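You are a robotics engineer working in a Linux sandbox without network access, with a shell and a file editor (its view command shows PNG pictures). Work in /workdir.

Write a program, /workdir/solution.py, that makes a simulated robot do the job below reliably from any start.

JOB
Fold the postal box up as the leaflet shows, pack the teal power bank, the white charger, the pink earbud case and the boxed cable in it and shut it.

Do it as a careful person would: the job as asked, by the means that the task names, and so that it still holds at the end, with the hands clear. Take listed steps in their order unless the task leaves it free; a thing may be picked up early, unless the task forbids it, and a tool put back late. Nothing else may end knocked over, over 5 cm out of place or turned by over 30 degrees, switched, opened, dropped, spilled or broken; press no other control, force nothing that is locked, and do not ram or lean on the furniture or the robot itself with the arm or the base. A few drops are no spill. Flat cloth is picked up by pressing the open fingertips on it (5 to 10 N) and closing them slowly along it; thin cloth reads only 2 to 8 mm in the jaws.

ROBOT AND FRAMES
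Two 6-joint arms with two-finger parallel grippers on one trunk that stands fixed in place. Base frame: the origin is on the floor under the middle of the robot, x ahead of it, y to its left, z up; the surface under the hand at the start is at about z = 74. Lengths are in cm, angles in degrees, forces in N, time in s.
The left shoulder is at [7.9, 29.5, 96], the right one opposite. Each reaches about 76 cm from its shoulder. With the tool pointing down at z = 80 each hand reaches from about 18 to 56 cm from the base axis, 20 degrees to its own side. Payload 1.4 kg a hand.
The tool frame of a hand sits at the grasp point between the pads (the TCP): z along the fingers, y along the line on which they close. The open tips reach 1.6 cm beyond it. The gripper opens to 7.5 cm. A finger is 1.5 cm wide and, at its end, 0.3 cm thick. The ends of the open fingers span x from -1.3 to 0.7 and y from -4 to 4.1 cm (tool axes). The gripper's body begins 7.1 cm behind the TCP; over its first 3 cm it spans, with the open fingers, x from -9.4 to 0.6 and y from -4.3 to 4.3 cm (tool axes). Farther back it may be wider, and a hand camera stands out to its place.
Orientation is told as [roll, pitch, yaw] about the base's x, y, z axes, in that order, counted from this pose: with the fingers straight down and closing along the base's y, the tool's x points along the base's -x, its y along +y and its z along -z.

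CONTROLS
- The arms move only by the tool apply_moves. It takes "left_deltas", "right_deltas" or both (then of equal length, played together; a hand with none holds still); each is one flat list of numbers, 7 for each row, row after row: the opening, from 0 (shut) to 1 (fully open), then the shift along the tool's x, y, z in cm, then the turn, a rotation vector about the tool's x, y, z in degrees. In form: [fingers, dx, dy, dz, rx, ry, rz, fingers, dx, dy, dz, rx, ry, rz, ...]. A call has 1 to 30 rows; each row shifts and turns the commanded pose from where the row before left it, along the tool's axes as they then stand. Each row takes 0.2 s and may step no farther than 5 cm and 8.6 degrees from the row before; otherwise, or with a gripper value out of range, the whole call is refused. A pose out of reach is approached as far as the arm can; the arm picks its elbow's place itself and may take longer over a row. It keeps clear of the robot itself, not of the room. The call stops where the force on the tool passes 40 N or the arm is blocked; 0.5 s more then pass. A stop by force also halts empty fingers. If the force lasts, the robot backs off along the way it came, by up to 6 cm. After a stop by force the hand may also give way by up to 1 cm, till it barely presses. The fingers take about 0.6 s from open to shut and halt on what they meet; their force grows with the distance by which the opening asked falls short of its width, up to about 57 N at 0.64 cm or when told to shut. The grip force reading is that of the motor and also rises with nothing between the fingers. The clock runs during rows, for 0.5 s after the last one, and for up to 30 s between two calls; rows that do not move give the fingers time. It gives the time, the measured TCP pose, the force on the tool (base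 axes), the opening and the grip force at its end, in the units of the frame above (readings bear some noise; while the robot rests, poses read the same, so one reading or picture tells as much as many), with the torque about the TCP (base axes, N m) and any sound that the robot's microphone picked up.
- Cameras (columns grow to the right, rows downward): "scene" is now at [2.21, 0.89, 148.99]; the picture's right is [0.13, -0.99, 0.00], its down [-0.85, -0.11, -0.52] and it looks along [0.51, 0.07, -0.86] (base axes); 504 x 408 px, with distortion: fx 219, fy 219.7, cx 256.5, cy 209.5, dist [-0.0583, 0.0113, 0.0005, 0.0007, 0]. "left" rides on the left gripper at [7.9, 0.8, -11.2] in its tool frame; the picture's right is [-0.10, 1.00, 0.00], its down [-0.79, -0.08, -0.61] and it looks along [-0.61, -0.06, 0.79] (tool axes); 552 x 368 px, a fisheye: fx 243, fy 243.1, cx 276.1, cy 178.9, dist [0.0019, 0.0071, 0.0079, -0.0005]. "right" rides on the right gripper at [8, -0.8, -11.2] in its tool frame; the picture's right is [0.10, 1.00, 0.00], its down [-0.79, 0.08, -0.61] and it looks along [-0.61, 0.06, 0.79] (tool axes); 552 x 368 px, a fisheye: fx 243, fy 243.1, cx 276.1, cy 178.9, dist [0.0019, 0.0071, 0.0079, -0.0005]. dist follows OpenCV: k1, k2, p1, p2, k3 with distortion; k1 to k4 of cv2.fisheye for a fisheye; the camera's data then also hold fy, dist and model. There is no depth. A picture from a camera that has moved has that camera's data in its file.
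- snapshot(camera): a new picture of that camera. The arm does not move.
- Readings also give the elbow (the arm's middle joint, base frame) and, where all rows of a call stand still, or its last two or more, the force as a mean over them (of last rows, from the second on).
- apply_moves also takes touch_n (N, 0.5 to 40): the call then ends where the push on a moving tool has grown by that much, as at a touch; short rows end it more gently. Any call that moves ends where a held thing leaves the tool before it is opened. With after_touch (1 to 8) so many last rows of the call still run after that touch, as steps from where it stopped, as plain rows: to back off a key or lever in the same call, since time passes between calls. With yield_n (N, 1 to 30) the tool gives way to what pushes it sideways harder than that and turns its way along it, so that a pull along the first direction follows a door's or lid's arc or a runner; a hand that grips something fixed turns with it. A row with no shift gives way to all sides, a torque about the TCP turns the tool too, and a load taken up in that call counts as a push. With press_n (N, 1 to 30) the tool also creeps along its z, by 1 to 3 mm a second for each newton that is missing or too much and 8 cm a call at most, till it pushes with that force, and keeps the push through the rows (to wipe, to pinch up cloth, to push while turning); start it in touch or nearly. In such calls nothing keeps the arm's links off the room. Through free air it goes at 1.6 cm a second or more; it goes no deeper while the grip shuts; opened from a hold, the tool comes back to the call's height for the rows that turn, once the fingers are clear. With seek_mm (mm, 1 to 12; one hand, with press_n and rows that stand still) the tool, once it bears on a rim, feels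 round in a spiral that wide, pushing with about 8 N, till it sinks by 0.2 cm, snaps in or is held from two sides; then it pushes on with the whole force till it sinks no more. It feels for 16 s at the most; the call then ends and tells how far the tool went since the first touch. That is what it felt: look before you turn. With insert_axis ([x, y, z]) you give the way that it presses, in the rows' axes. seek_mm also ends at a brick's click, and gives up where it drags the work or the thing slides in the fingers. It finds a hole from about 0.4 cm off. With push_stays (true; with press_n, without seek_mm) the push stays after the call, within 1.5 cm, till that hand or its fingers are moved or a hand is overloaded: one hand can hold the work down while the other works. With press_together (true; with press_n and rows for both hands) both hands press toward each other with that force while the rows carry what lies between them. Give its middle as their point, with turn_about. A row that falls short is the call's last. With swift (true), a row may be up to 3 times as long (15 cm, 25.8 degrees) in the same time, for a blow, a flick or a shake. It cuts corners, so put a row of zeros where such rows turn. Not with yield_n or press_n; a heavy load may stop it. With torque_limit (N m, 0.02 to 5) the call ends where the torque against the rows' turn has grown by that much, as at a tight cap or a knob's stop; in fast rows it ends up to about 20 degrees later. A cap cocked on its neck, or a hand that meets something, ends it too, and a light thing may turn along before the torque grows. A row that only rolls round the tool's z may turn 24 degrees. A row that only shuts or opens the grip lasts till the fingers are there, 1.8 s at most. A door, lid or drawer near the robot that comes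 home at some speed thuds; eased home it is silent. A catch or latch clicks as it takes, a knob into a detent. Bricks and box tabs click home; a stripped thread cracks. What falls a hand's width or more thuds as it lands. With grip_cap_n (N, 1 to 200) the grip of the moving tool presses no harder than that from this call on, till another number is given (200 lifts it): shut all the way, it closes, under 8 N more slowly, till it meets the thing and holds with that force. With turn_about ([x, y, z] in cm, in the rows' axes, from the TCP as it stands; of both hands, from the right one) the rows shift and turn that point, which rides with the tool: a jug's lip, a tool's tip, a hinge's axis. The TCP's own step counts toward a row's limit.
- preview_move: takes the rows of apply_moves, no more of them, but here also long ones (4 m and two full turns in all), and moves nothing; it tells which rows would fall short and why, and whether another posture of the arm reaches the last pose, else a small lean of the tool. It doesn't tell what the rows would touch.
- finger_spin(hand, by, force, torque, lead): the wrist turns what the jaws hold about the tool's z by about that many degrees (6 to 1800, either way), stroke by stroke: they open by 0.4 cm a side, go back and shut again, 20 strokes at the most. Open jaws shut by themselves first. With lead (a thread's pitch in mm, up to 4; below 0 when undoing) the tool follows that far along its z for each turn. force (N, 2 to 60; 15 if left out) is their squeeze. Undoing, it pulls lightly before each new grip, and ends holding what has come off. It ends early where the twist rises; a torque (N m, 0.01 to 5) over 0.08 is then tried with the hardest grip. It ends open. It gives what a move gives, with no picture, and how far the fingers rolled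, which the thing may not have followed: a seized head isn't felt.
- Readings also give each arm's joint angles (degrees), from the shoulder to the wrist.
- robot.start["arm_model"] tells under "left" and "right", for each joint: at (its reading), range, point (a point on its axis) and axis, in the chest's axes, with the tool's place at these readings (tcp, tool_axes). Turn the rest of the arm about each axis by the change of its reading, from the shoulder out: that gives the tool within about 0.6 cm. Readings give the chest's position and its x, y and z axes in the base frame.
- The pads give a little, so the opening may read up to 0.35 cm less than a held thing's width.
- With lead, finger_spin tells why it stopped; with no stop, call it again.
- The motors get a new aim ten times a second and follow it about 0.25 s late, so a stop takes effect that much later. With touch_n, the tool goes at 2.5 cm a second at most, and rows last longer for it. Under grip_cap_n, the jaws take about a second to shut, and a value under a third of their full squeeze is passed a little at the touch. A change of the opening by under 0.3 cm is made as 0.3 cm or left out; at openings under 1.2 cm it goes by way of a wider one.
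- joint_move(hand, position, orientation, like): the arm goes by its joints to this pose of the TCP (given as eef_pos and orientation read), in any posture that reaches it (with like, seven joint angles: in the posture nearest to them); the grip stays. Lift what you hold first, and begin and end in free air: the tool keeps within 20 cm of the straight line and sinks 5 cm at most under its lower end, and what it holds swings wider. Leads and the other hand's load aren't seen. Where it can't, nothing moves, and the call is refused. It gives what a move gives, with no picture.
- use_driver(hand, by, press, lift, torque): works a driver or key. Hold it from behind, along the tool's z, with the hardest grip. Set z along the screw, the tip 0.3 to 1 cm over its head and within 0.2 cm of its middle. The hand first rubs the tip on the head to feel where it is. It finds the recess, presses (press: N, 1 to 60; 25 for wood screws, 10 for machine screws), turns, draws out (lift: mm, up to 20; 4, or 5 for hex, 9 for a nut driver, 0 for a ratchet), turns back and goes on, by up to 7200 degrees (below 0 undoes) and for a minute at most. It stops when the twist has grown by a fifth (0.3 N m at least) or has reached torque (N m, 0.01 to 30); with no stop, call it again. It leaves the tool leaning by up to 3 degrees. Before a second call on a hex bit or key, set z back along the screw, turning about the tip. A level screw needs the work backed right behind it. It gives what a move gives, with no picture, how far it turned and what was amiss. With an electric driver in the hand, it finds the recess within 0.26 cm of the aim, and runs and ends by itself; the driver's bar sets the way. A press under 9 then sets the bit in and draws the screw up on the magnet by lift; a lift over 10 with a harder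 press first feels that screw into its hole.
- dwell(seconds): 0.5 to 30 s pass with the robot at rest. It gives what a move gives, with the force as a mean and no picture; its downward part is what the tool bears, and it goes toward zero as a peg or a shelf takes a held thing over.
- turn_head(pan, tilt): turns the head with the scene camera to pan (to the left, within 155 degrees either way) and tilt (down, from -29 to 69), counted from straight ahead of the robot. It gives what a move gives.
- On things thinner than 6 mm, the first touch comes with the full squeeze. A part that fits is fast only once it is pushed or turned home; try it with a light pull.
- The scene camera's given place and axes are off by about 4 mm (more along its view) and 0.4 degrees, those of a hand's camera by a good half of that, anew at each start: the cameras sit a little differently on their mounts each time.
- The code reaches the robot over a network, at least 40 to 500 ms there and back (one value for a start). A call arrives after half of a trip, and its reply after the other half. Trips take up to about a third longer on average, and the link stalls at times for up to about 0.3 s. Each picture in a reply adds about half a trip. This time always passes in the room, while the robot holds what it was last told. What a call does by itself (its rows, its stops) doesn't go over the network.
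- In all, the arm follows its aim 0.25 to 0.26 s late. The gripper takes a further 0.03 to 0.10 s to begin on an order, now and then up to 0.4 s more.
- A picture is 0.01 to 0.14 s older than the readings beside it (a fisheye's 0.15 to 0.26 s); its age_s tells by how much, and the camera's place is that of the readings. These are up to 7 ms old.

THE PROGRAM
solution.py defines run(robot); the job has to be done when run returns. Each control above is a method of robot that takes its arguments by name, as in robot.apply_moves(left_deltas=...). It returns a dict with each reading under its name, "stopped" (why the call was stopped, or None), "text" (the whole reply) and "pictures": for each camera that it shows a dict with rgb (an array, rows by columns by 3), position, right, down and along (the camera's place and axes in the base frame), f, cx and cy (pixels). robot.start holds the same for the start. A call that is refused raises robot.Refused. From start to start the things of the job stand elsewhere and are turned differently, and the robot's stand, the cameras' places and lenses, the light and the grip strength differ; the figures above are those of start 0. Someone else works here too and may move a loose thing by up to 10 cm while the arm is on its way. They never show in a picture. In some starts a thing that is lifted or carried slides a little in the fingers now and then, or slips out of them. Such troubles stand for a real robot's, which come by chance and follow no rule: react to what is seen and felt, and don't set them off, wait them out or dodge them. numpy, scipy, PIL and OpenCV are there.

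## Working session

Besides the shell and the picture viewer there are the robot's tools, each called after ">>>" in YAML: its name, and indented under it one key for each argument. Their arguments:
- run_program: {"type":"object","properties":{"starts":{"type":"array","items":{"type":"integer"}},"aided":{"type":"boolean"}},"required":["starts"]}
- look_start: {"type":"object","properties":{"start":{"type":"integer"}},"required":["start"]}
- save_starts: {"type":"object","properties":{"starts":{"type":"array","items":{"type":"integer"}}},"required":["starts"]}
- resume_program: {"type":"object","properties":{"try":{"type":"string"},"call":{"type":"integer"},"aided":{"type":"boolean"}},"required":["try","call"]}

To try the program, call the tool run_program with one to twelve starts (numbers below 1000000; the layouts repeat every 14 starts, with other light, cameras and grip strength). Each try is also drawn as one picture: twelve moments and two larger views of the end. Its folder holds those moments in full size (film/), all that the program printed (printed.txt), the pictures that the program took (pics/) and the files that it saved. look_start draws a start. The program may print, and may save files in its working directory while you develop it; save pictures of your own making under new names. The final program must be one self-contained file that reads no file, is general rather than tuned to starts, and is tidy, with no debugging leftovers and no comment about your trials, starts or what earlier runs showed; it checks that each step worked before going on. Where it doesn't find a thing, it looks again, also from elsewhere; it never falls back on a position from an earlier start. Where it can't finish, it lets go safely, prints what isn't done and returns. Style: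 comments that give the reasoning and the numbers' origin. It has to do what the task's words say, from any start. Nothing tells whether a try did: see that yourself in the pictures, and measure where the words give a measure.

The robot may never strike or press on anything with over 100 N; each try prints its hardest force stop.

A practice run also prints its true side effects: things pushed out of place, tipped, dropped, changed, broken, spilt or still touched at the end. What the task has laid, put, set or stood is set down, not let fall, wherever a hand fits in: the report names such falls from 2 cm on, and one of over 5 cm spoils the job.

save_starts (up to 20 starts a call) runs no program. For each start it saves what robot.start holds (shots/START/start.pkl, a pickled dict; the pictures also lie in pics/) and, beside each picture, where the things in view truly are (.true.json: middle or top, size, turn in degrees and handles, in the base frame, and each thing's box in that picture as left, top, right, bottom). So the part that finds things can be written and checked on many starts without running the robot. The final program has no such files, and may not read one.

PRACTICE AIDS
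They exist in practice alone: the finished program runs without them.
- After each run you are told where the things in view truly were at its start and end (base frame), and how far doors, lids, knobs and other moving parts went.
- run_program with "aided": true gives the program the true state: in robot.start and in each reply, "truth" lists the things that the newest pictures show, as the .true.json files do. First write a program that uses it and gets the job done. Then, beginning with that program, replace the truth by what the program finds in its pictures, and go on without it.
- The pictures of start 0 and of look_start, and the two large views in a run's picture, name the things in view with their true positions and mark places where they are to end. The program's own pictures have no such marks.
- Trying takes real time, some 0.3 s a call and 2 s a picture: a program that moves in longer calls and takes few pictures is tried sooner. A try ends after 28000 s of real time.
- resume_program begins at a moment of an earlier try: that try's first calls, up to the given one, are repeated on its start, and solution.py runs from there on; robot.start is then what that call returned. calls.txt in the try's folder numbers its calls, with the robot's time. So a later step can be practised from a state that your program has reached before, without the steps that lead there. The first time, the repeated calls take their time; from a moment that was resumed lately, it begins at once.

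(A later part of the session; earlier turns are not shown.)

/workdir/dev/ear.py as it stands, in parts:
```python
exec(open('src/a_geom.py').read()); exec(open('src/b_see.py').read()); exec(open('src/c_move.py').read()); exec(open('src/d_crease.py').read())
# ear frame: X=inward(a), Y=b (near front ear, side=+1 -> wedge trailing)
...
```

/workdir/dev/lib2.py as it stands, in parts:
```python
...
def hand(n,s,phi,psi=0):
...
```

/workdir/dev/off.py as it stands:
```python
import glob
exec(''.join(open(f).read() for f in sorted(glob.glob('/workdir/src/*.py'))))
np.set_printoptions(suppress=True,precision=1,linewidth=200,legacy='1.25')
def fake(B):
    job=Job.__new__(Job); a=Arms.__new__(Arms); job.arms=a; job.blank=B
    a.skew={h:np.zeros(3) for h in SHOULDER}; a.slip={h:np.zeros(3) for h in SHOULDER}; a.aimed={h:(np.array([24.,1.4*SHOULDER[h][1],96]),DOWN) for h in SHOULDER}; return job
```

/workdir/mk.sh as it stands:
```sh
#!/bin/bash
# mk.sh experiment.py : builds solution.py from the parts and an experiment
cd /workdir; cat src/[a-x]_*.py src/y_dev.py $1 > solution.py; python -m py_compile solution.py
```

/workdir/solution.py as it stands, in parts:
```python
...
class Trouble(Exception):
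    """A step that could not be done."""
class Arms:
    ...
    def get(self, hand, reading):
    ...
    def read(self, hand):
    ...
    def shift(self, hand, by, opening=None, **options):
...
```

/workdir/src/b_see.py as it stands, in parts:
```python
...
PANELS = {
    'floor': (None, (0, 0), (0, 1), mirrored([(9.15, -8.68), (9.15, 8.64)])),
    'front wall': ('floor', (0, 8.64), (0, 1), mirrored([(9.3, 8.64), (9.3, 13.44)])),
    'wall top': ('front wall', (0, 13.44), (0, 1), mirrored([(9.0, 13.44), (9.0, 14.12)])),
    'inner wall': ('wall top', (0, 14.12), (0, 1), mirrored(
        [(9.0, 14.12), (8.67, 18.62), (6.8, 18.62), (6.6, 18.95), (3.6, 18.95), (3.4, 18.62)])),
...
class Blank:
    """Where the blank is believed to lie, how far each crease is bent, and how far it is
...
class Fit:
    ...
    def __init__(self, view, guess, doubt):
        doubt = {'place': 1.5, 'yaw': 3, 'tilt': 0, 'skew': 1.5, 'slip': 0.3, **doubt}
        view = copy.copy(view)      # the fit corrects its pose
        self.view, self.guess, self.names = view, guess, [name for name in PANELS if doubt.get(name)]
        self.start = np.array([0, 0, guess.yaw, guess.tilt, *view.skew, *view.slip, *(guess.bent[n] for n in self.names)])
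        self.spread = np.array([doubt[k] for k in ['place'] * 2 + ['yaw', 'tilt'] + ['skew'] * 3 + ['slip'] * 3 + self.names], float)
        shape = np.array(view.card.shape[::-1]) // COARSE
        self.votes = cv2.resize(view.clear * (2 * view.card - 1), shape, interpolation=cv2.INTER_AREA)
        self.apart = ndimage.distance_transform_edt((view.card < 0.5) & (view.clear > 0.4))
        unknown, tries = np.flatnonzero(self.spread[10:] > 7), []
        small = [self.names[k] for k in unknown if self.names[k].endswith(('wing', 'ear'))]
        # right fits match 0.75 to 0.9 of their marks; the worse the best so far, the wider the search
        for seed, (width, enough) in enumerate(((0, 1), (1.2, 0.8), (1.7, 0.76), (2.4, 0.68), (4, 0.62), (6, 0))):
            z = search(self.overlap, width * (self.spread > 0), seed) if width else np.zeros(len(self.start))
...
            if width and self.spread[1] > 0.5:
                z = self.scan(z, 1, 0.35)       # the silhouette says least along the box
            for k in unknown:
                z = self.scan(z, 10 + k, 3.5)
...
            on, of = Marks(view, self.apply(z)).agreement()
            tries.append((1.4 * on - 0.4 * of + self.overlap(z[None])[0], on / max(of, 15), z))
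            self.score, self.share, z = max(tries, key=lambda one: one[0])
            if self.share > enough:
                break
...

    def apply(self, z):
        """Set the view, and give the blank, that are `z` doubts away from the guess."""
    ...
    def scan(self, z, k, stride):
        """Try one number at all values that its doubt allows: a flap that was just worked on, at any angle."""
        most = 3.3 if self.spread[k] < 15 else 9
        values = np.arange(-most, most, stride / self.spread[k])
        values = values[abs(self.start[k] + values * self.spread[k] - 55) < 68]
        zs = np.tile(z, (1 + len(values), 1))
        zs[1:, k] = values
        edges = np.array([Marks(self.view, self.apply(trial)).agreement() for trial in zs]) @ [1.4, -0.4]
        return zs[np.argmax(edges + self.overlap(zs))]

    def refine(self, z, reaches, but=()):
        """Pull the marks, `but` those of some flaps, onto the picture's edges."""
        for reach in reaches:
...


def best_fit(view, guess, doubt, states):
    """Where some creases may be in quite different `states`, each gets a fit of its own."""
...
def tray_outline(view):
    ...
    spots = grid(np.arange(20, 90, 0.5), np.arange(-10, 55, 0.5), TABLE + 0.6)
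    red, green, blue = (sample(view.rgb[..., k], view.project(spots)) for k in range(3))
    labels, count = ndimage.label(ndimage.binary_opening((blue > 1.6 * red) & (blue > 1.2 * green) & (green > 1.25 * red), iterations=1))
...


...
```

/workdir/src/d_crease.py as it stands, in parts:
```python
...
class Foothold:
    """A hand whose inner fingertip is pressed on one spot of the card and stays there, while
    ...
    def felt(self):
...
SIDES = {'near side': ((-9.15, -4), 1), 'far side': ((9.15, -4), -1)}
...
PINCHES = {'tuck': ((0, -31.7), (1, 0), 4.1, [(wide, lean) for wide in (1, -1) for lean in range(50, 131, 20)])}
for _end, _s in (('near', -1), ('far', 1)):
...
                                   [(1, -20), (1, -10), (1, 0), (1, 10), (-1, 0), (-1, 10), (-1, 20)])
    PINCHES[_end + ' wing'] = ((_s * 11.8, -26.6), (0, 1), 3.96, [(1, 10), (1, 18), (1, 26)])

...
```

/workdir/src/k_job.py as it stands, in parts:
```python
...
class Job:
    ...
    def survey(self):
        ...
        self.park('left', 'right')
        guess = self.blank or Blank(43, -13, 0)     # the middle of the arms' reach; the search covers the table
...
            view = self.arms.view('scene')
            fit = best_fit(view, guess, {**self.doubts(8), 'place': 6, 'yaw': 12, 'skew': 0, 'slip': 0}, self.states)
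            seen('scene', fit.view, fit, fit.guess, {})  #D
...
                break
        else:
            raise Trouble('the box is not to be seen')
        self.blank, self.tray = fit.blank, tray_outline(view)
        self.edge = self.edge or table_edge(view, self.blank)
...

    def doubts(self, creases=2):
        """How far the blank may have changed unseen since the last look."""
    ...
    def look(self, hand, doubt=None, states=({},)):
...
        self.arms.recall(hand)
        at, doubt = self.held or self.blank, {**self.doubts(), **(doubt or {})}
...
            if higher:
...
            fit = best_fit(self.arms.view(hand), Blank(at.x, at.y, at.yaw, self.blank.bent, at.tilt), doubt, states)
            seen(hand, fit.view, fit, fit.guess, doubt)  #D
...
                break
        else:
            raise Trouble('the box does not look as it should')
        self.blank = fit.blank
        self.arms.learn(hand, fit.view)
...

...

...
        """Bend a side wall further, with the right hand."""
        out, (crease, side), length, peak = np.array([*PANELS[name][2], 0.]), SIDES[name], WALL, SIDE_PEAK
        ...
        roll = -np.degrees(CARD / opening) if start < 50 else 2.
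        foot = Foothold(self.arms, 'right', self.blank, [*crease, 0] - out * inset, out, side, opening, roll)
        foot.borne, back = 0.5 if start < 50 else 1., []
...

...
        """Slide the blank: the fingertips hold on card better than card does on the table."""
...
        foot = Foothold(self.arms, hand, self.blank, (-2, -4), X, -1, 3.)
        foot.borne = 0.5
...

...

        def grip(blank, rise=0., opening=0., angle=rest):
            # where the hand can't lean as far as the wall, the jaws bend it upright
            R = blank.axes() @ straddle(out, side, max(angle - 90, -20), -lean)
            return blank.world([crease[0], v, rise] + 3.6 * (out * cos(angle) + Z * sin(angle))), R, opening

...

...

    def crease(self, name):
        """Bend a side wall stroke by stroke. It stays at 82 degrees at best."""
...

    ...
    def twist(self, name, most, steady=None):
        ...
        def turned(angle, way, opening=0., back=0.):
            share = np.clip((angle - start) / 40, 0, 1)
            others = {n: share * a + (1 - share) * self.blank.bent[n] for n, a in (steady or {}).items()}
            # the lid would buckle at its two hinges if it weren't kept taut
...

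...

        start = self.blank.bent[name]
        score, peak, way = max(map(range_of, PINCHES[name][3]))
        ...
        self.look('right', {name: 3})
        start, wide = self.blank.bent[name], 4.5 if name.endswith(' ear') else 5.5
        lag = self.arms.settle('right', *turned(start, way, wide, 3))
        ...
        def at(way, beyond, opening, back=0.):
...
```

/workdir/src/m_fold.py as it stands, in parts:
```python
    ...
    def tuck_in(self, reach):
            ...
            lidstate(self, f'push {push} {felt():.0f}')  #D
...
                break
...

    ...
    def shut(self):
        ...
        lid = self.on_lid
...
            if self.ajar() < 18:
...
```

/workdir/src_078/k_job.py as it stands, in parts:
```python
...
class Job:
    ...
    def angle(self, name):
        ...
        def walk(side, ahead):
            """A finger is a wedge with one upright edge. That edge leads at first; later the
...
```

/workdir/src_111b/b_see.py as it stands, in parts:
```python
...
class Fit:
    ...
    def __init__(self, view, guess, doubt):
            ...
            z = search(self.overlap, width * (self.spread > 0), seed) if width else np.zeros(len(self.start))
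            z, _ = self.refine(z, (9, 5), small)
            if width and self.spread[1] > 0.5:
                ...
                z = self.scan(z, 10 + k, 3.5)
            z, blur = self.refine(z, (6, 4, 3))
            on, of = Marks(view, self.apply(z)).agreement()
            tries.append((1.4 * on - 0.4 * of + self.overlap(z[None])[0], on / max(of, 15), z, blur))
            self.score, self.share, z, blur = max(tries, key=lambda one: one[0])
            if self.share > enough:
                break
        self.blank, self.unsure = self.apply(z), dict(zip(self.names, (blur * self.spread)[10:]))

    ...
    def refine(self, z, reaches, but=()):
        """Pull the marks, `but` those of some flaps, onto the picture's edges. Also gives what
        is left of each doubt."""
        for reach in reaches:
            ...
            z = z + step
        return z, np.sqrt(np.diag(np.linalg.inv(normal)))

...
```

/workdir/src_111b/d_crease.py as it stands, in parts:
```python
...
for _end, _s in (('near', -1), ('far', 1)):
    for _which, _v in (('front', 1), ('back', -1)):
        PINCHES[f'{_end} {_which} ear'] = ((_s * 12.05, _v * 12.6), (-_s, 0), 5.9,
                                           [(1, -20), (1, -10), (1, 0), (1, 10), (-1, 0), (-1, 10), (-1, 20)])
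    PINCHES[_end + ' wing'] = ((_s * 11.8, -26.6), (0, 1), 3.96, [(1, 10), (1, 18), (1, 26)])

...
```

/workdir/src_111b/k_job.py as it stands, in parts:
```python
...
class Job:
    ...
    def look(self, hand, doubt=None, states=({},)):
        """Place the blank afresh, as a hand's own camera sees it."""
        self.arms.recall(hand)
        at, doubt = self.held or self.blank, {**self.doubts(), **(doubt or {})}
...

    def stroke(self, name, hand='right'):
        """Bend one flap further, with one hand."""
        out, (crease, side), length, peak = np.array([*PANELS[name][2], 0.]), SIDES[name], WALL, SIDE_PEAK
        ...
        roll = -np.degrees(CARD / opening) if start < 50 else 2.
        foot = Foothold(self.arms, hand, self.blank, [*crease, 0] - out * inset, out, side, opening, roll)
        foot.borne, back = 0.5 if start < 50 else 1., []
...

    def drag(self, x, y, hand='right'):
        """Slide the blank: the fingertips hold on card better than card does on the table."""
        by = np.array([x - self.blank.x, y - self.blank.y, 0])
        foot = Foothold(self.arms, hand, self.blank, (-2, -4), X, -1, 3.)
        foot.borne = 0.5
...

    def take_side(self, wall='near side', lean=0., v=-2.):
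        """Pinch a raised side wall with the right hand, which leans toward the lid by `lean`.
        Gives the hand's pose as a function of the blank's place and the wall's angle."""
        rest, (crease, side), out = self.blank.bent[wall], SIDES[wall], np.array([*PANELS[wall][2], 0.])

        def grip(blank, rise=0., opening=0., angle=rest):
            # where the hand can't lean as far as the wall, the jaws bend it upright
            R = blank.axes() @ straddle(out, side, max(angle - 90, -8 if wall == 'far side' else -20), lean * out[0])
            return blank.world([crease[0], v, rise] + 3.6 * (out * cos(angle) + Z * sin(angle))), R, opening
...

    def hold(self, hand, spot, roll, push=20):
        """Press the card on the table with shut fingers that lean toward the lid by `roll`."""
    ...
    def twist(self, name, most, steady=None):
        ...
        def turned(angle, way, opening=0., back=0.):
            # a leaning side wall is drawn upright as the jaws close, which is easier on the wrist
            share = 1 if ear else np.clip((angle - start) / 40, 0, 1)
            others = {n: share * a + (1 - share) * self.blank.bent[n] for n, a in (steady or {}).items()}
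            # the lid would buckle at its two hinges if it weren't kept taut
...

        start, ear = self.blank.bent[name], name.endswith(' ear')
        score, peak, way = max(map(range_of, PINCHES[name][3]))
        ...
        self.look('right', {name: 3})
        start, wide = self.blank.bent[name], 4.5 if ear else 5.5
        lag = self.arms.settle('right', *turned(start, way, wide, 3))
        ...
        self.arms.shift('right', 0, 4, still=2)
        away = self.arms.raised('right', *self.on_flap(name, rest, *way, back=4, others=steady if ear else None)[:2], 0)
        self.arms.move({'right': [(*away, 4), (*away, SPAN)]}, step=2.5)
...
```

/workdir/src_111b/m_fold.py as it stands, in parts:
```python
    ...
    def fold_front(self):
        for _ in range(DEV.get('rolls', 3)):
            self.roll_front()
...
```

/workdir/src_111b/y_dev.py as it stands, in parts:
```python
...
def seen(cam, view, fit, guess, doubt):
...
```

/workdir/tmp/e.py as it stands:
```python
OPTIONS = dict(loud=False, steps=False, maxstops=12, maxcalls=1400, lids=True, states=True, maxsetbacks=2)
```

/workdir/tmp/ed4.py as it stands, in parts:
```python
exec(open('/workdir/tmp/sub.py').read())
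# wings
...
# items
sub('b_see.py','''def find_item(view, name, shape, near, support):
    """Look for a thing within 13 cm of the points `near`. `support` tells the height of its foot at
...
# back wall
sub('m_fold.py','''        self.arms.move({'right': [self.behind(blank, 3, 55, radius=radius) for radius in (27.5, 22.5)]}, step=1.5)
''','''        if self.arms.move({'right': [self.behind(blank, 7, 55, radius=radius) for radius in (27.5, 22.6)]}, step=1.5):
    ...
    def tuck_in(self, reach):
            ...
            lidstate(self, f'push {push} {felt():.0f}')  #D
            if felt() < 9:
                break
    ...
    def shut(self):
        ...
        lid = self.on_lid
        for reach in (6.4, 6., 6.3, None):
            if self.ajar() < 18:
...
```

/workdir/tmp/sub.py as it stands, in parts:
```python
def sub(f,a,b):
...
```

>>> resume_program:
  try: "111_start49"
  call: 716
  aided: true

```text
start 49: the program ran to its end; ended at 1132 s after 85 calls; force stops 1, the hardest at 40 N; side effects: none; picture: runs/113_start49/film.png
truly, at the start (base frame, cm): postal box middle [44.7, -15.3, 74.1], turned 162.0 degrees; teal power bank middle [32.6, 18.9, 75.7], turned 9.0 degrees; postal box inside top [44.6, -15.5, 74.3], turned 162.0 degrees; white charger middle [40.5, 20.3, 75.7], turned 9.0 degrees; pink earbud case middle [47.8, 21.4, 75.7], turned 9.0 degrees; boxed cable middle [55.7, 22.7, 75.6], turned 9.0 degrees; postal box right side middle [33.7, -11.7, 74.1], turned to 0.0 degrees (shut 90.0, open 0.0); work tray middle [44.3, 20.4, 74.3], turned 9.0 degrees; postal box right front ear middle [37.2, -1.0, 74.1], turned to -0.0 degrees (shut 90.0, open 0.0); postal box right back ear middle [30.2, -22.1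, 74.1], turned to 0.0 degrees (shut 90.0, open 0.0); postal box front wall middle [48.2, -4.8, 74.1], turned to -0.0 degrees (shut 90.0, open 0.0); postal box back wall middle [41.2, -25.8, 74.1], turned to -0.0 degrees (shut 90.0, open 0.0); postal box wall top middle [49.0, -2.2, 74.1], turned to -0.0 degrees (shut 90.0, open 0.0); postal box inner wall middle [49.9, 0.4, 74.1], turned to 0.0 degrees (shut 90.0, open 0.0); postal box right lid wing middle [27.7, -32.8, 74.1], turned to 0.0 degrees (shut 90.0, open 0.0); postal box left side middle [55.7, -18.9, 74.1], turned to 0.0 degrees (shut 90.0, open 0.0)
truly, at the end (base frame, cm): postal box inside top [39.3, -5.4, 74.3], turned 180.0 degrees; postal box back wall middle [39.3, -14.0, 76.6], turned to 88.0 degrees (shut 90.0, open 0.0); work tray middle [44.3, 20.4, 74.3], turned 9.0 degrees; postal box right lid wing middle [30.6, -5.6, 76.7], turned to 88.1 degrees (shut 90.0, open 0.0); postal box right side middle [30.2, -5.2, 76.6], turned to 89.5 degrees (shut 90.0, open 0.0); postal box lid middle [39.3, -5.9, 78.6], turned to 94.3 degrees (shut 90.0, open 0.0)
truly, parts that move: postal box right side turns from 90 (shut) to 0 (open) degrees: 0 at the start, 0 to 133.1 on the way, 89.5 at the end; postal box right front ear turns from 90 (shut) to 0 (open) degrees: -0 at the start, -0.1 to 122.3 on the way, 89.6 at the end; postal box right back ear turns from 90 (shut) to 0 (open) degrees: 0 at the start, -0.1 to 168.4 on the way, 90 at the end; postal box front wall turns from 90 (shut) to 0 (open) degrees: -0 at the start, -0 to 90.6 on the way, 89.6 at the end; postal box back wall turns from 90 (shut) to 0 (open) degrees: -0 at the start, -1.4 to 90.7 on the way, 88 at the end; postal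 box wall top turns from 90 (shut) to 0 (open) degrees: -0 at the start, -0 to 98.1 on the way, 80.9 at the end; postal box inner wall turns from 90 (shut) to 0 (open) degrees: 0 at the start, 0 to 108.4 on the way, 99.3 at the end; postal box right lid wing turns from 90 (shut) to 0 (open) degrees: 0 at the start, 0 to 161.5 on the way, 88.1 at the end

[shut@721] ajar 0/88,94,86? ajar -0/88,94,84 END 801 90,88,94,84,88,90?
The box is folded, packed and shut.
```

```bash
cd /workdir; cat $(ls -d runs/113*)/detail.txt | cut -c1-170
```

```text
== shut call 721
  v1 r c725 0.84 at 39.4,-6.2,1 err[ 0.  -0.2  0.6] [ 1.7 -3.  -0.8] [-0.2  0.   0.2] back wall 35/34
  v2 l c728 0.78 at 39.4,-6.2,1 err[ 0.  -0.2  0.6] [-0.4 -1.4  0.9] [ 0.1 -0.2  0. ]
over 90,44,51? | 88,90 | 90,90 [ 0. -0.  3.] [-0. -1.  0.] [39.4, -5.4] 0 
  v3 l c741 0.75 at 39.4,-6.2,1 err[ 0.  -0.9  0.6] [ 0.2 -1.1  1.1] [-0.2 -1.   0.3] lid 69/70 tuck 46/51
low 20 17 90,70,51 | 88,90? | 90,90? [-0. -2.  2.] [ 1.  0. -0.] [39.4, -5.3] 0 
edge 10.4 7.3 89,69,62 | 88,90? | 90,90? [ 2. -1.  2.] [-2.  2. -0.] [39.4, -5.3] 0 
bent 24 85,73,99 | 88,90? | 89,90? [ 1. -2.  2.] [-1.  4.  1.] [39.4, -5.3] 0 
push 4 21 89,69,102 | 88,90? | 90,90? [ 2. -3.  5.] [ 1.  3. -1.] [39.4, -5.3] 0 
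push 7 20 90,68,104 | 88,90? | 90,90? [ 2. -4.  9.] [ 0.  2. -2.] [39.4, -5.2] 0 
push 9 17 90,72,106 | 88,90? | 90,90? [ 0. -4.  8.] [-1.  1. -2.] [39.4, -5.2] 0 
push 11 10 87,84,100 | 88,90? | 89,90? [-1. -2.  6.] [-0.  3. -2.] [39.4, -5.2] 0 
push 13 1 89,92,88 | 88,90? | 92,90? [ 1. -1.  3.] [-0.  1. -0.] [39.4, -5.3] 0 
out 5 88,94,86 | 88,90? | 90,90? [-1. -0. -1.] [ 1. -1. -1.] [39.4, -5.2] 0 
  v4 l c782 0.80 at 39.4,-6.2,1 err[ 0.  -1.   0.6] [-0.4 -1.3  1.4] [ 0.  -1.  -0.2] front wall 95/90
check 88,94,86? | 88,90? | 90,90? [ 1.  0. -0.] [ 0. -1. -0.] [39.4, -5.2] 0 
pressed 91,92,86? | 88,90? | 94,90? [ 2. -5. 17.] [ 1.  0. -0.] [39.4, -5.2] 0 
  v5 l c795 0.79 at 39.4,-6.2,1 err[0. 0. 0.] [-1.3 -1.   1.2] [-0.  -0.8 -0.4] front wall 97/90
check 88,94,84 | 88,90? | 90,90? [ 0. -0. -0.] [-1. -0. -1.] [39.3, -5.2] 0 
```

```bash
cd /workdir; grep -n "reach in\|felt() < \|SPRUNG\[0\]) >" src/m_fold.py; cat > tmp/ed5.py <<'E'
exec(open('/workdir/tmp/sub.py').read())
sub('m_fold.py','for reach in (6.4, 6., 6.3, None):','for reach in (6.6, 6.15, 6.4, None):')
sub('m_fold.py','if felt() < 9:','if felt() < 11:')
sub('m_fold.py',"range(DEV.get('rolls', 3))",'range(3)')
# unused code
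s=open('/workdir/src/k_job.py').read(); i=s.index('    def hold('); j=s.index('    def crease(')
open('/workdir/src/k_job.py','w').write(s[:i]+s[j:])
sub('b_see.py','z, _ = self.refine(z, (9, 5), small)','z = self.refine(z, (9, 5), small)')
sub('b_see.py','z, blur = self.refine(z, (6, 4, 3))','z = self.refine(z, (6, 4, 3))')
sub('b_see.py','on / max(of, 15), z, blur))','on / max(of, 15), z))')
sub('b_see.py','self.score, self.share, z, blur = max','self.score, self.share, z = max')
sub('b_see.py','self.blank, self.unsure = self.apply(z), dict(zip(self.names, (blur * self.spread)[10:]))','self.blank = self.apply(z)')
sub('b_see.py','''onto the picture's edges. Also gives what
        is left of each doubt."""''','''onto the picture's edges."""''')
sub('b_see.py','        return z, np.sqrt(np.diag(np.linalg.inv(normal)))','        return z')
sub('d_crease.py','''    for _which, _v in (('front', 1), ('back', -1)):
        PINCHES[f'{_end} {_which} ear'] = ((_s * 12.05, _v * 12.6), (-_s, 0), 5.9,
                                           [(1, -20), (1, -10), (1, 0), (1, 10), (-1, 0), (-1, 10), (-1, 20)])
''','''    PINCHES[_end + ' back ear'] = ((_s * 12.05, -12.6), (-_s, 0), 5.9,
                                   [(1, -20), (1, -10), (1, 0), (1, 10), (-1, 0), (-1, 10), (-1, 20)])
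''')
sub('k_job.py','''            # a leaning side wall is drawn upright as the jaws close, which is easier on the wrist
            share = 1 if ear else np.clip((angle - start) / 40, 0, 1)
''','''            share = np.clip((angle - start) / 40, 0, 1)
''')
sub('k_job.py',"start, ear = self.blank.bent[name], name.endswith(' ear')","start = self.blank.bent[name]")
sub('k_job.py',"4.5 if ear else 5.5","4.5 if name.endswith(' ear') else 5.5")
sub('k_job.py',"back=4, others=steady if ear else None)","back=4)")
sub('k_job.py',"def stroke(self, name, hand='right'):\n        \"\"\"Bend one flap further, with one hand.\"\"\"","def stroke(self, name):\n        \"\"\"Bend a side wall further, with the right hand.\"\"\"")
sub('k_job.py',"Foothold(self.arms, hand, self.blank, [*crease, 0]","Foothold(self.arms, 'right', self.blank, [*crease, 0]")
sub('k_job.py',"def drag(self, x, y, hand='right'):","def drag(self, x, y):")
sub('k_job.py',"        by = np.array([x - self.blank.x, y - self.blank.y, 0])\n","        hand, by = 'right', np.array([x - self.blank.x, y - self.blank.y, 0])\n")
sub('k_job.py','''    def take_side(self, wall='near side', lean=0., v=-2.):
        """Pinch a raised side wall with the right hand, which leans toward the lid by `lean`.
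        Gives the hand's pose as a function of the blank's place and the wall's angle."""
        rest, (crease, side), out = self.blank.bent[wall], SIDES[wall], np.array([*PANELS[wall][2], 0.])
''','''    def take_side(self, lean=0., v=-2.):
        """Pinch the raised near side at `v` with the right hand, which leans toward the lid by
        `lean`. Gives the hand's pose as a function of the blank's place and the wall's angle."""
        rest, (crease, side), out = self.blank.bent['near side'], SIDES['near side'], np.array([-1., 0., 0.])
''')
sub('k_job.py',"max(angle - 90, -8 if wall == 'far side' else -20), lean * out[0])","max(angle - 90, -20), -lean)")
# look again, from elsewhere
sub('k_job.py','''        view = self.arms.view('scene')
        guess = self.blank or Blank(43, -13, 0)     # the middle of the arms' reach; the search covers the table
        fit = best_fit(view, guess, {**self.doubts(8), 'place': 6, 'yaw': 12, 'skew': 0, 'slip': 0}, self.states)
        seen('scene', fit.view, fit, fit.guess, {})  #D
        if fit.share < 0.5:
            raise Trouble('the box is not to be seen')
''','''        guess = self.blank or Blank(43, -13, 0)     # the middle of the arms' reach; the search covers the table
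        for pan in (None, -15, 8):
            if pan is not None:
                self.arms.robot.turn_head(pan=pan, tilt=58)
            view = self.arms.view('scene')
            fit = best_fit(view, guess, {**self.doubts(8), 'place': 6, 'yaw': 12, 'skew': 0, 'slip': 0}, self.states)
            seen('scene', fit.view, fit, fit.guess, {})  #D
            if fit.share > 0.5:
                break
        else:
            raise Trouble('the box is not to be seen')
''')
sub('k_job.py','''        """Place the blank afresh, as a hand's own camera sees it."""
''','''        """Place the blank afresh, as a hand's own camera sees it; if need be, from higher up."""
''')
sub('k_job.py','''        fit = best_fit(self.arms.view(hand), Blank(at.x, at.y, at.yaw, self.blank.bent, at.tilt), doubt, states)
        seen(hand, fit.view, fit, fit.guess, doubt)  #D
        if fit.share < 0.5:
            raise Trouble('the box does not look as it should')
''','''        for higher in (0, 3):
            if higher:
                self.arms.shift(hand, higher * Z, step=1.5)
            fit = best_fit(self.arms.view(hand), Blank(at.x, at.y, at.yaw, self.blank.bent, at.tilt), doubt, states)
            seen(hand, fit.view, fit, fit.guess, doubt)  #D
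            if fit.share > 0.5:
                break
        else:
            raise Trouble('the box does not look as it should')
''')
E
python tmp/ed5.py
cat > final.sh <<'E'
#!/bin/bash
# final.sh : builds the self-contained solution.py without the debugging lines
cd /workdir; python - <<'P'
import glob
out=[]
for line in ''.join(open(f).read() for f in sorted(glob.glob('src/[a-x]_*.py'))).split('\n'):
    if line.endswith('#D'): continue
    out.append(line[4:-2].rstrip() if line.endswith('#U') else line)
open('solution.py','w').write('\n'.join(out))
P
python -m py_compile solution.py; grep -nE "DEV|NOTE|\blog\(|brief\(|tell\(|ITEMLOG|#D|#U" solution.py | grep -v np.log
E
chmod +x final.sh; ./final.sh; wc -l solution.py
python - <<'E'
import ast,re,builtins
src=open('/workdir/solution.py').read(); t=ast.parse(src)
defs={n.name for n in ast.walk(t) if isinstance(n,(ast.FunctionDef,ast.ClassDef))}
stores={n.id for n in ast.walk(t) if isinstance(n,ast.Name) and isinstance(n.ctx,ast.Store)}
args={a.arg for n in ast.walk(t) if isinstance(n,ast.arguments) for a in n.args+[x for x in (n.vararg,n.kwarg) if x]}
loads={n.id for n in ast.walk(t) if isinstance(n,ast.Name) and isinstance(n.ctx,ast.Load)}
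attrs={n.attr for n in ast.walk(t) if isinstance(n,ast.Attribute) and isinstance(n.ctx,ast.Load)}
sattrs={n.attr for n in ast.walk(t) if isinstance(n,ast.Attribute) and isinstance(n.ctx,ast.Store)}
print('unused defs',defs-loads-attrs); print('unused names',stores-loads); print('unused attrs',sattrs-attrs)
print('undefined',loads-stores-defs-args-set(dir(builtins)))
for f in ast.walk(t):
    if isinstance(f,ast.FunctionDef):
        L={n.id for n in ast.walk(f) if isinstance(n,ast.Name) and isinstance(n.ctx,ast.Load)}
        S={n.id for n in ast.walk(f) if isinstance(n,ast.Name) and isinstance(n.ctx,ast.Store)}|{a.arg for a in f.args.args}
        if S-L-{'_','self'}: print(f.name,S-L-{'_','self'})
print('long lines',sum(len(l)>130 for l in src.split('\n')),max(map(len,src.split('\n'))))
E
```

```text
372:            if felt() < 9:
407:        for reach in (6.4, 6., 6.3, None):
420:        if self.check_lid(SHUT, SPRUNG[0]) > 6:
253:        # log(red / green) and log(green / blue) ignore shadows
1877 solution.py
unused defs {'__init__', 'run'}
unused names {'_'}
unused attrs set()
undefined {'ndimage', 're', 'np', 'cv2', 'Rotation', 'distance', 'trouble', 'copy'}
hem {'room'}
long lines 22 154
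```

```bash
cd /workdir; sed -i "s/if (doubt or {}).get('tuck')==25:.*/pass/" dev/mock.py; M=4 python dev/mock.py 22 20 2>&1 | tail -22; M=3 python dev/mock.py 32 14 2>&1 | tail -14
```

```text
79/? 79/? p 72/?,? 72/?,? clicks 8 90/?,?,? 53/? 88/? 53/? 88/? 35,7/?,? 84/? 84/? 84/? 84/? 53/? boxe in pink in whit in teal hook teal in ajar 7/?,?,? ajar 0/?,?,? calls 274 time 559
The box is folded, packed and shut.
79/? 79/? p 72/?,? 72/?,? clicks 8 90/?,?,? 53/? 88/? 53/? 88/? 35,7/?,? 84/? 84/? 84/? 84/? 53/? boxe in pink in whit in teal hook teal in ajar 7/?,?,? ajar 0/?,?,? calls 289 time 580
The box is folded, packed and shut.
```

```bash
cd /workdir; rm -rf src_114; cp -r src src_114; echo "OPTIONS = dict(loud=False, steps=False, maxstops=12, maxcalls=1300, lids=True, states=False, maxsetbacks=2)" > tmp/e.py; ./mk.sh tmp/e.py
```

```text
(no output)
```

>>> run_program:
  starts: [54,55,56,57,58,59,60,61,62,63,64,65]
  aided: true

```text
start 54: the program ran to its end; ended at 1532 s after 930 calls; force stops 6, the hardest at 44 N; side effects: none; picture: runs/114_start54/film.png
truly, at the start (base frame, cm): postal box middle [47.2, -18.1, 74.1], turned -168.0 degrees; teal power bank middle [64.5, 9.5, 75.7], turned 160.0 degrees; postal box inside top [47.2, -18.3, 74.3], turned -168.0 degrees; white charger middle [57.0, 12.1, 75.7], turned 160.0 degrees; pink earbud case middle [50.0, 14.7, 75.7], turned 160.0 degrees; boxed cable middle [42.5, 17.4, 75.6], turned 160.0 degrees; postal box right front ear middle [33.6, -9.5, 74.1], turned to -0.0 degrees (shut 90.0, open 0.0); postal box right side middle [35.9, -20.5, 74.1], turned to 0.0 degrees (shut 90.0, open 0.0); work tray middle [53.5, 13.9, 74.3], turned 160.0 degrees; postal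 box front wall middle [44.9, -7.3, 74.1], turned to -0.0 degrees (shut 90.0, open 0.0); postal box inner wall middle [43.8, -2.0, 74.1], turned to -0.0 degrees (shut 90.0, open 0.0); postal box wall top middle [44.4, -4.6, 74.1], turned to -0.0 degrees (shut 90.0, open 0.0); postal box right back ear middle [38.2, -31.3, 74.1], turned to 0.0 degrees (shut 90.0, open 0.0); postal box back wall middle [49.5, -29.0, 74.1], turned to -0.0 degrees (shut 90.0, open 0.0); postal box left front ear middle [56.2, -4.8, 74.1], turned to -0.0 degrees (shut 90.0, open 0.0); postal box left side middle [58.5, -15.8, 74.1], turned to 0.0 degrees (shut 90.0, open 0.0)
truly, at the end (base frame, cm): postal box middle [44.8, -13.9, 74.1], turned 169.0 degrees; teal power bank middle [64.5, 9.5, 75.7], turned 160.0 degrees; postal box inside top [44.8, -14.1, 74.3], turned 169.0 degrees; white charger middle [57.0, 12.1, 75.7], turned 160.0 degrees; pink earbud case middle [50.0, 14.7, 75.7], turned 160.0 degrees; boxed cable middle [42.5, 17.4, 75.6], turned 160.0 degrees; postal box right side middle [34.8, -11.9, 76.3], turned to 64.4 degrees (shut 90.0, open 0.0); postal box right back ear middle [32.7, -22.7, 76.3], turned to -0.1 degrees (shut 90.0, open 0.0); postal box right front ear middle [39.0, -4.5, 77.6], turned to 94.6 degrees (shut 90.0, open 0.0); postal box back wall middle [42.6, -24.8, 74.1], turned to -0.0 degrees (shut 90.0, open 0.0); postal box inner wall middle [46.8, -4.0, 80.1], turned to 73.4 degrees (shut 90.0, open 0.0); postal box front wall middle [46.8, -4.0, 76.1], turned to 52.1 degrees (shut 90.0, open 0.0); postal box wall top middle [47.1, -2.4, 78.3], turned to 12.9 degrees (shut 90.0, open 0.0); postal box right lid wing middle [30.1, -33.3, 74.2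], turned to 1.2 degrees (shut 90.0, open 0.0); postal box left side middle [54.3, -15.8, 76.5], turned to 76.9 degrees (shut 90.0, open 0.0); postal box left front ear middle [53.2, -6.8, 77.1], turned to 84.5 degrees (shut 90.0, open 0.0)
truly, parts that move: postal box right front ear turns from 90 (shut) to 0 (open) degrees: -0 at the start, -2.1 to 169.9 on the way, 94.6 at the end; postal box right side turns from 90 (shut) to 0 (open) degrees: 0 at the start, 0 to 135.4 on the way, 64.4 at the end; postal box front wall turns from 90 (shut) to 0 (open) degrees: -0 at the start, -0 to 91.1 on the way, 52.1 at the end; postal box inner wall turns from 90 (shut) to 0 (open) degrees: -0 at the start, -0.1 to 124.2 on the way, 73.4 at the end; postal box wall top turns from 90 (shut) to 0 (open) degrees: -0 at the start, -3.7 to 71.5 on the way, 12.9 at the end; postal box right back ear turns from 90 (shut) to 0 (open) degrees: 0 at the start, -2 to 0.3 on the way, -0.1 at the end; postal box back wall turns from 90 (shut) to 0 (open) degrees: -0 at the start, -0.4 to 2.5 on the way, -0 at the end; postal box left front ear turns from 90 (shut) to 0 (open) degrees: -0 at the start, -0.2 to 159.1 on the way, 84.5 at the end

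[ns@7] 9/11 24/27 38/39 72/74 78/79 
[fs@168] 6/5 10/8 14/12 STOP bear  1 (right hand): force 40 N  16/12 31/26 39/34 79/77 
[bring@387] p 
[fe@406] 68/68,89 85/84,67 
[bring@423] 
[front@433] STOP seat_tabs w 2 (left hand): force 40 N  clicks 0 51/52,31,71 
[bring@493] p 
[front@512] clicks 0 53/52,38,70 
[bring@555] 
[front@565] clicks 0 51/52,31,71 Setback: the front wall does not lock

[bring@618] p 
[front@637] clicks 0 53/52,38,70 
[bring@680] 
[front@690] STOP seat_tabs w 6 (left hand): force 40 N  STOP seat_tabs  18 (left hand): force 44 N  STOP seat_tabs  17 (left hand): force 43 N  clicks 0 52/52,28,73 
[bring@733] p 
[front@752] STOP seat_tabs w 2 (left hand): force 40 N  clicks 0 51/52,30,73 Setback: the front wall does not lock

[bring@806] p p 
[front@834] clicks 0 50/52,13,73 
[bring@850] 
[front@860] clicks 0 50/52,13,73 
[bring@876] p p p 
[front@913] clicks 0 51/52,13,73 Setback: the front wall does not lock
END 930 52,-0,-0?,0?,1,0?

start 55: the program ran to its end; ended at 949 s after 722 calls; force stops 0; side effects: none; picture: runs/114_start55/film.png
truly, at the start (base frame, cm): postal box middle [36.2, -5.5, 74.1], turned -178.0 degrees; teal power bank middle [59.1, 18.7, 75.7], turned 155.0 degrees; postal box inside top [36.2, -5.7, 74.3], turned -178.0 degrees; white charger middle [51.8, 22.0, 75.7], turned 155.0 degrees; pink earbud case middle [45.1, 25.3, 75.7], turned 155.0 degrees; boxed cable middle [37.9, 28.7, 75.6], turned 155.0 degrees; postal box right side middle [24.6, -5.9, 74.1], turned to 0.0 degrees (shut 90.0, open 0.0); postal box right front ear middle [24.2, 5.3, 74.1], turned to -0.0 degrees (shut 90.0, open 0.0); postal box front wall middle [35.7, 5.6, 74.1], turned to -0.0 degrees (shut 90.0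, open 0.0); postal box right back ear middle [25.0, -16.9, 74.1], turned to 0.0 degrees (shut 90.0, open 0.0); postal box wall top middle [35.6, 8.3, 74.1], turned to -0.0 degrees (shut 90.0, open 0.0); postal box back wall middle [36.6, -16.6, 74.1], turned to -0.0 degrees (shut 90.0, open 0.0); postal box inner wall middle [35.6, 11.0, 74.1], turned to 0.0 degrees (shut 90.0, open 0.0); work tray middle [48.6, 24.1, 74.3], turned 155.0 degrees; postal box left side middle [47.7, -5.1, 74.1], turned to 0.0 degrees (shut 90.0, open 0.0); postal box left front ear middle [47.3, 6.2, 74.1], turned to -0.0 degrees (shut 90.0, open 0.0)
truly, at the end (base frame, cm): postal box inside top [38.9, -5.3, 74.3], turned 179.0 degrees; postal box back wall middle [38.8, -13.9, 76.6], turned to 87.5 degrees (shut 90.0, open 0.0); work tray middle [48.6, 24.1, 74.3], turned 155.0 degrees; postal box right lid wing middle [30.1, -5.5, 76.8], turned to 87.8 degrees (shut 90.0, open 0.0); postal box right side middle [29.7, -5.0, 76.6], turned to 90.1 degrees (shut 90.0, open 0.0); postal box lid middle [38.8, -5.8, 78.6], turned to 94.8 degrees (shut 90.0, open 0.0)
truly, parts that move: postal box right side turns from 90 (shut) to 0 (open) degrees: 0 at the start, 0 to 136.3 on the way, 90.1 at the end; postal box right front ear turns from 90 (shut) to 0 (open) degrees: -0 at the start, -3.7 to 127.6 on the way, 89.6 at the end; postal box front wall turns from 90 (shut) to 0 (open) degrees: -0 at the start, -0 to 90.6 on the way, 89.5 at the end; postal box right back ear turns from 90 (shut) to 0 (open) degrees: 0 at the start, -3.7 to 172 on the way, 89.4 at the end; postal box wall top turns from 90 (shut) to 0 (open) degrees: -0 at the start, -0.1 to 97.7 on the way, 79.9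 at the end; postal box back wall turns from 90 (shut) to 0 (open) degrees: -0 at the start, -0.5 to 90.5 on the way, 87.5 at the end; postal box inner wall turns from 90 (shut) to 0 (open) degrees: 0 at the start, 0 to 109.7 on the way, 99.2 at the end; postal box left side turns from 90 (shut) to 0 (open) degrees: 0 at the start, 0 to 135.8 on the way, 90.3 at the end

[ns@7] 6/9 11/13 26/28 39/39 71/72 77/78 
[fs@176] 11/11 26/24 38/39 72/72 77/78 
[bring@316] 
[fe@326] 62/61,86 66/66,86 70/60,71 
[bring@348] 
[front@358] clicks 2 92/90,82,98 
[fbe@407] 49/51 88/89 
[nbe@445] 51/51 89/90 
[back@481] 38,4/36,6 
[fw@499] 89/87 
[nw@514] 89/88 
[tuck@530] 52/51 
[stock@548] boxe in 
[stock@570] pink in 
[stock@593] whit in 
[stock@616] teal in 
[stock@639] 
[shut@642] ajar 4/87,89,90 ajar 0/88,95,88? END 722 90,88,95,88?,88,88?
The box is folded, packed and shut.

start 56: the program ran to its end; ended at 1416 s after 899 calls; force stops 0; side effects: none; picture: runs/114_start56/film.png
truly, at the start (base frame, cm): postal box middle [42.1, -12.9, 74.1], turned 176.0 degrees; teal power bank middle [62.7, 11.8, 75.7], turned 148.0 degrees; postal box inside top [42.0, -13.1, 74.3], turned 176.0 degrees; white charger middle [55.9, 16.0, 75.7], turned 148.0 degrees; pink earbud case middle [49.6, 20.0, 75.7], turned 148.0 degrees; boxed cable middle [42.8, 24.2, 75.6], turned 148.0 degrees; postal box right side middle [30.5, -12.1, 74.1], turned to 0.0 degrees (shut 90.0, open 0.0); postal box right front ear middle [31.3, -0.9, 74.1], turned to -0.0 degrees (shut 90.0, open 0.0); postal box front wall middle [42.8, -1.8, 74.1], turned to -0.0 degrees (shut 90.0, open 0.0); postal box right back ear middle [29.8, -23.1, 74.1], turned to 0.0 degrees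 (shut 90.0, open 0.0); postal box wall top middle [43.0, 0.9, 74.1], turned to -0.0 degrees (shut 90.0, open 0.0); postal box inner wall middle [43.2, 3.6, 74.1], turned to 0.0 degrees (shut 90.0, open 0.0); postal box back wall middle [41.3, -23.9, 74.1], turned to -0.0 degrees (shut 90.0, open 0.0); postal box left side middle [53.6, -13.7, 74.1], turned to 0.0 degrees (shut 90.0, open 0.0); postal box left front ear middle [54.4, -2.5, 74.1], turned to -0.0 degrees (shut 90.0, open 0.0); postal box right lid wing middle [30.0, -34.0, 74.1], turned to 0.0 degrees (shut 90.0, open 0.0)
truly, at the end (base frame, cm): postal box middle [39.4, -5.0, 74.1], turned 179.0 degrees; postal box inside top [39.4, -5.2, 74.3], turned 179.0 degrees; postal box back wall middle [39.2, -13.8, 76.6], turned to 87.6 degrees (shut 90.0, open 0.0); postal box right lid wing middle [30.7, -5.3, 76.7], turned to 90.2 degrees (shut 90.0, open 0.0); postal box right side middle [30.3, -4.8, 76.6], turned to 91.1 degrees (shut 90.0, open 0.0); postal box lid middle [39.4, -5.7, 78.6], turned to 94.7 degrees (shut 90.0, open 0.0); work tray middle [52.9, 18.4, 74.3], turned 148.0 degrees
truly, parts that move: postal box right side turns from 90 (shut) to 0 (open) degrees: 0 at the start, 0 to 135.5 on the way, 91.1 at the end; postal box right front ear turns from 90 (shut) to 0 (open) degrees: -0 at the start, -2.1 to 123.2 on the way, 89.6 at the end; postal box front wall turns from 90 (shut) to 0 (open) degrees: -0 at the start, -0 to 90.6 on the way, 89.5 at the end; postal box right back ear turns from 90 (shut) to 0 (open) degrees: 0 at the start, -2.1 to 172 on the way, 90 at the end; postal box wall top turns from 90 (shut) to 0 (open) degrees: -0 at the start, -0.1 to 98.3 on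 the way, 78.6 at the end; postal box inner wall turns from 90 (shut) to 0 (open) degrees: 0 at the start, -0.1 to 108.6 on the way, 100.4 at the end; postal box back wall turns from 90 (shut) to 0 (open) degrees: -0 at the start, -1.3 to 90.6 on the way, 87.6 at the end; postal box left side turns from 90 (shut) to 0 (open) degrees: 0 at the start, 0 to 132.7 on the way, 89.6 at the end

[ns@7] 4/6 5/7 6/8 6/9 9/11 20/22 36/37 72/72 79/79 
[fs@247] 1/0 4/3 18/14 17/17 26/24 39/36 71/71 76/76 
[bring@491] p 
[fe@510] 63/62,87 76/67,67 
[bring@526] 
[front@536] clicks 2 92/90,80,99 
[fbe@578] 50/52 90/91 
[nbe@614] 51/51 91/91 
[back@649] 39,8/38,8 
[fw@667] 92/89 
[nw@682] 93/90 
[tuck@699] 52/51 
[stock@717] boxe in 
[stock@738] pink in 
[stock@759] whit in 
[stock@784] teal hook 
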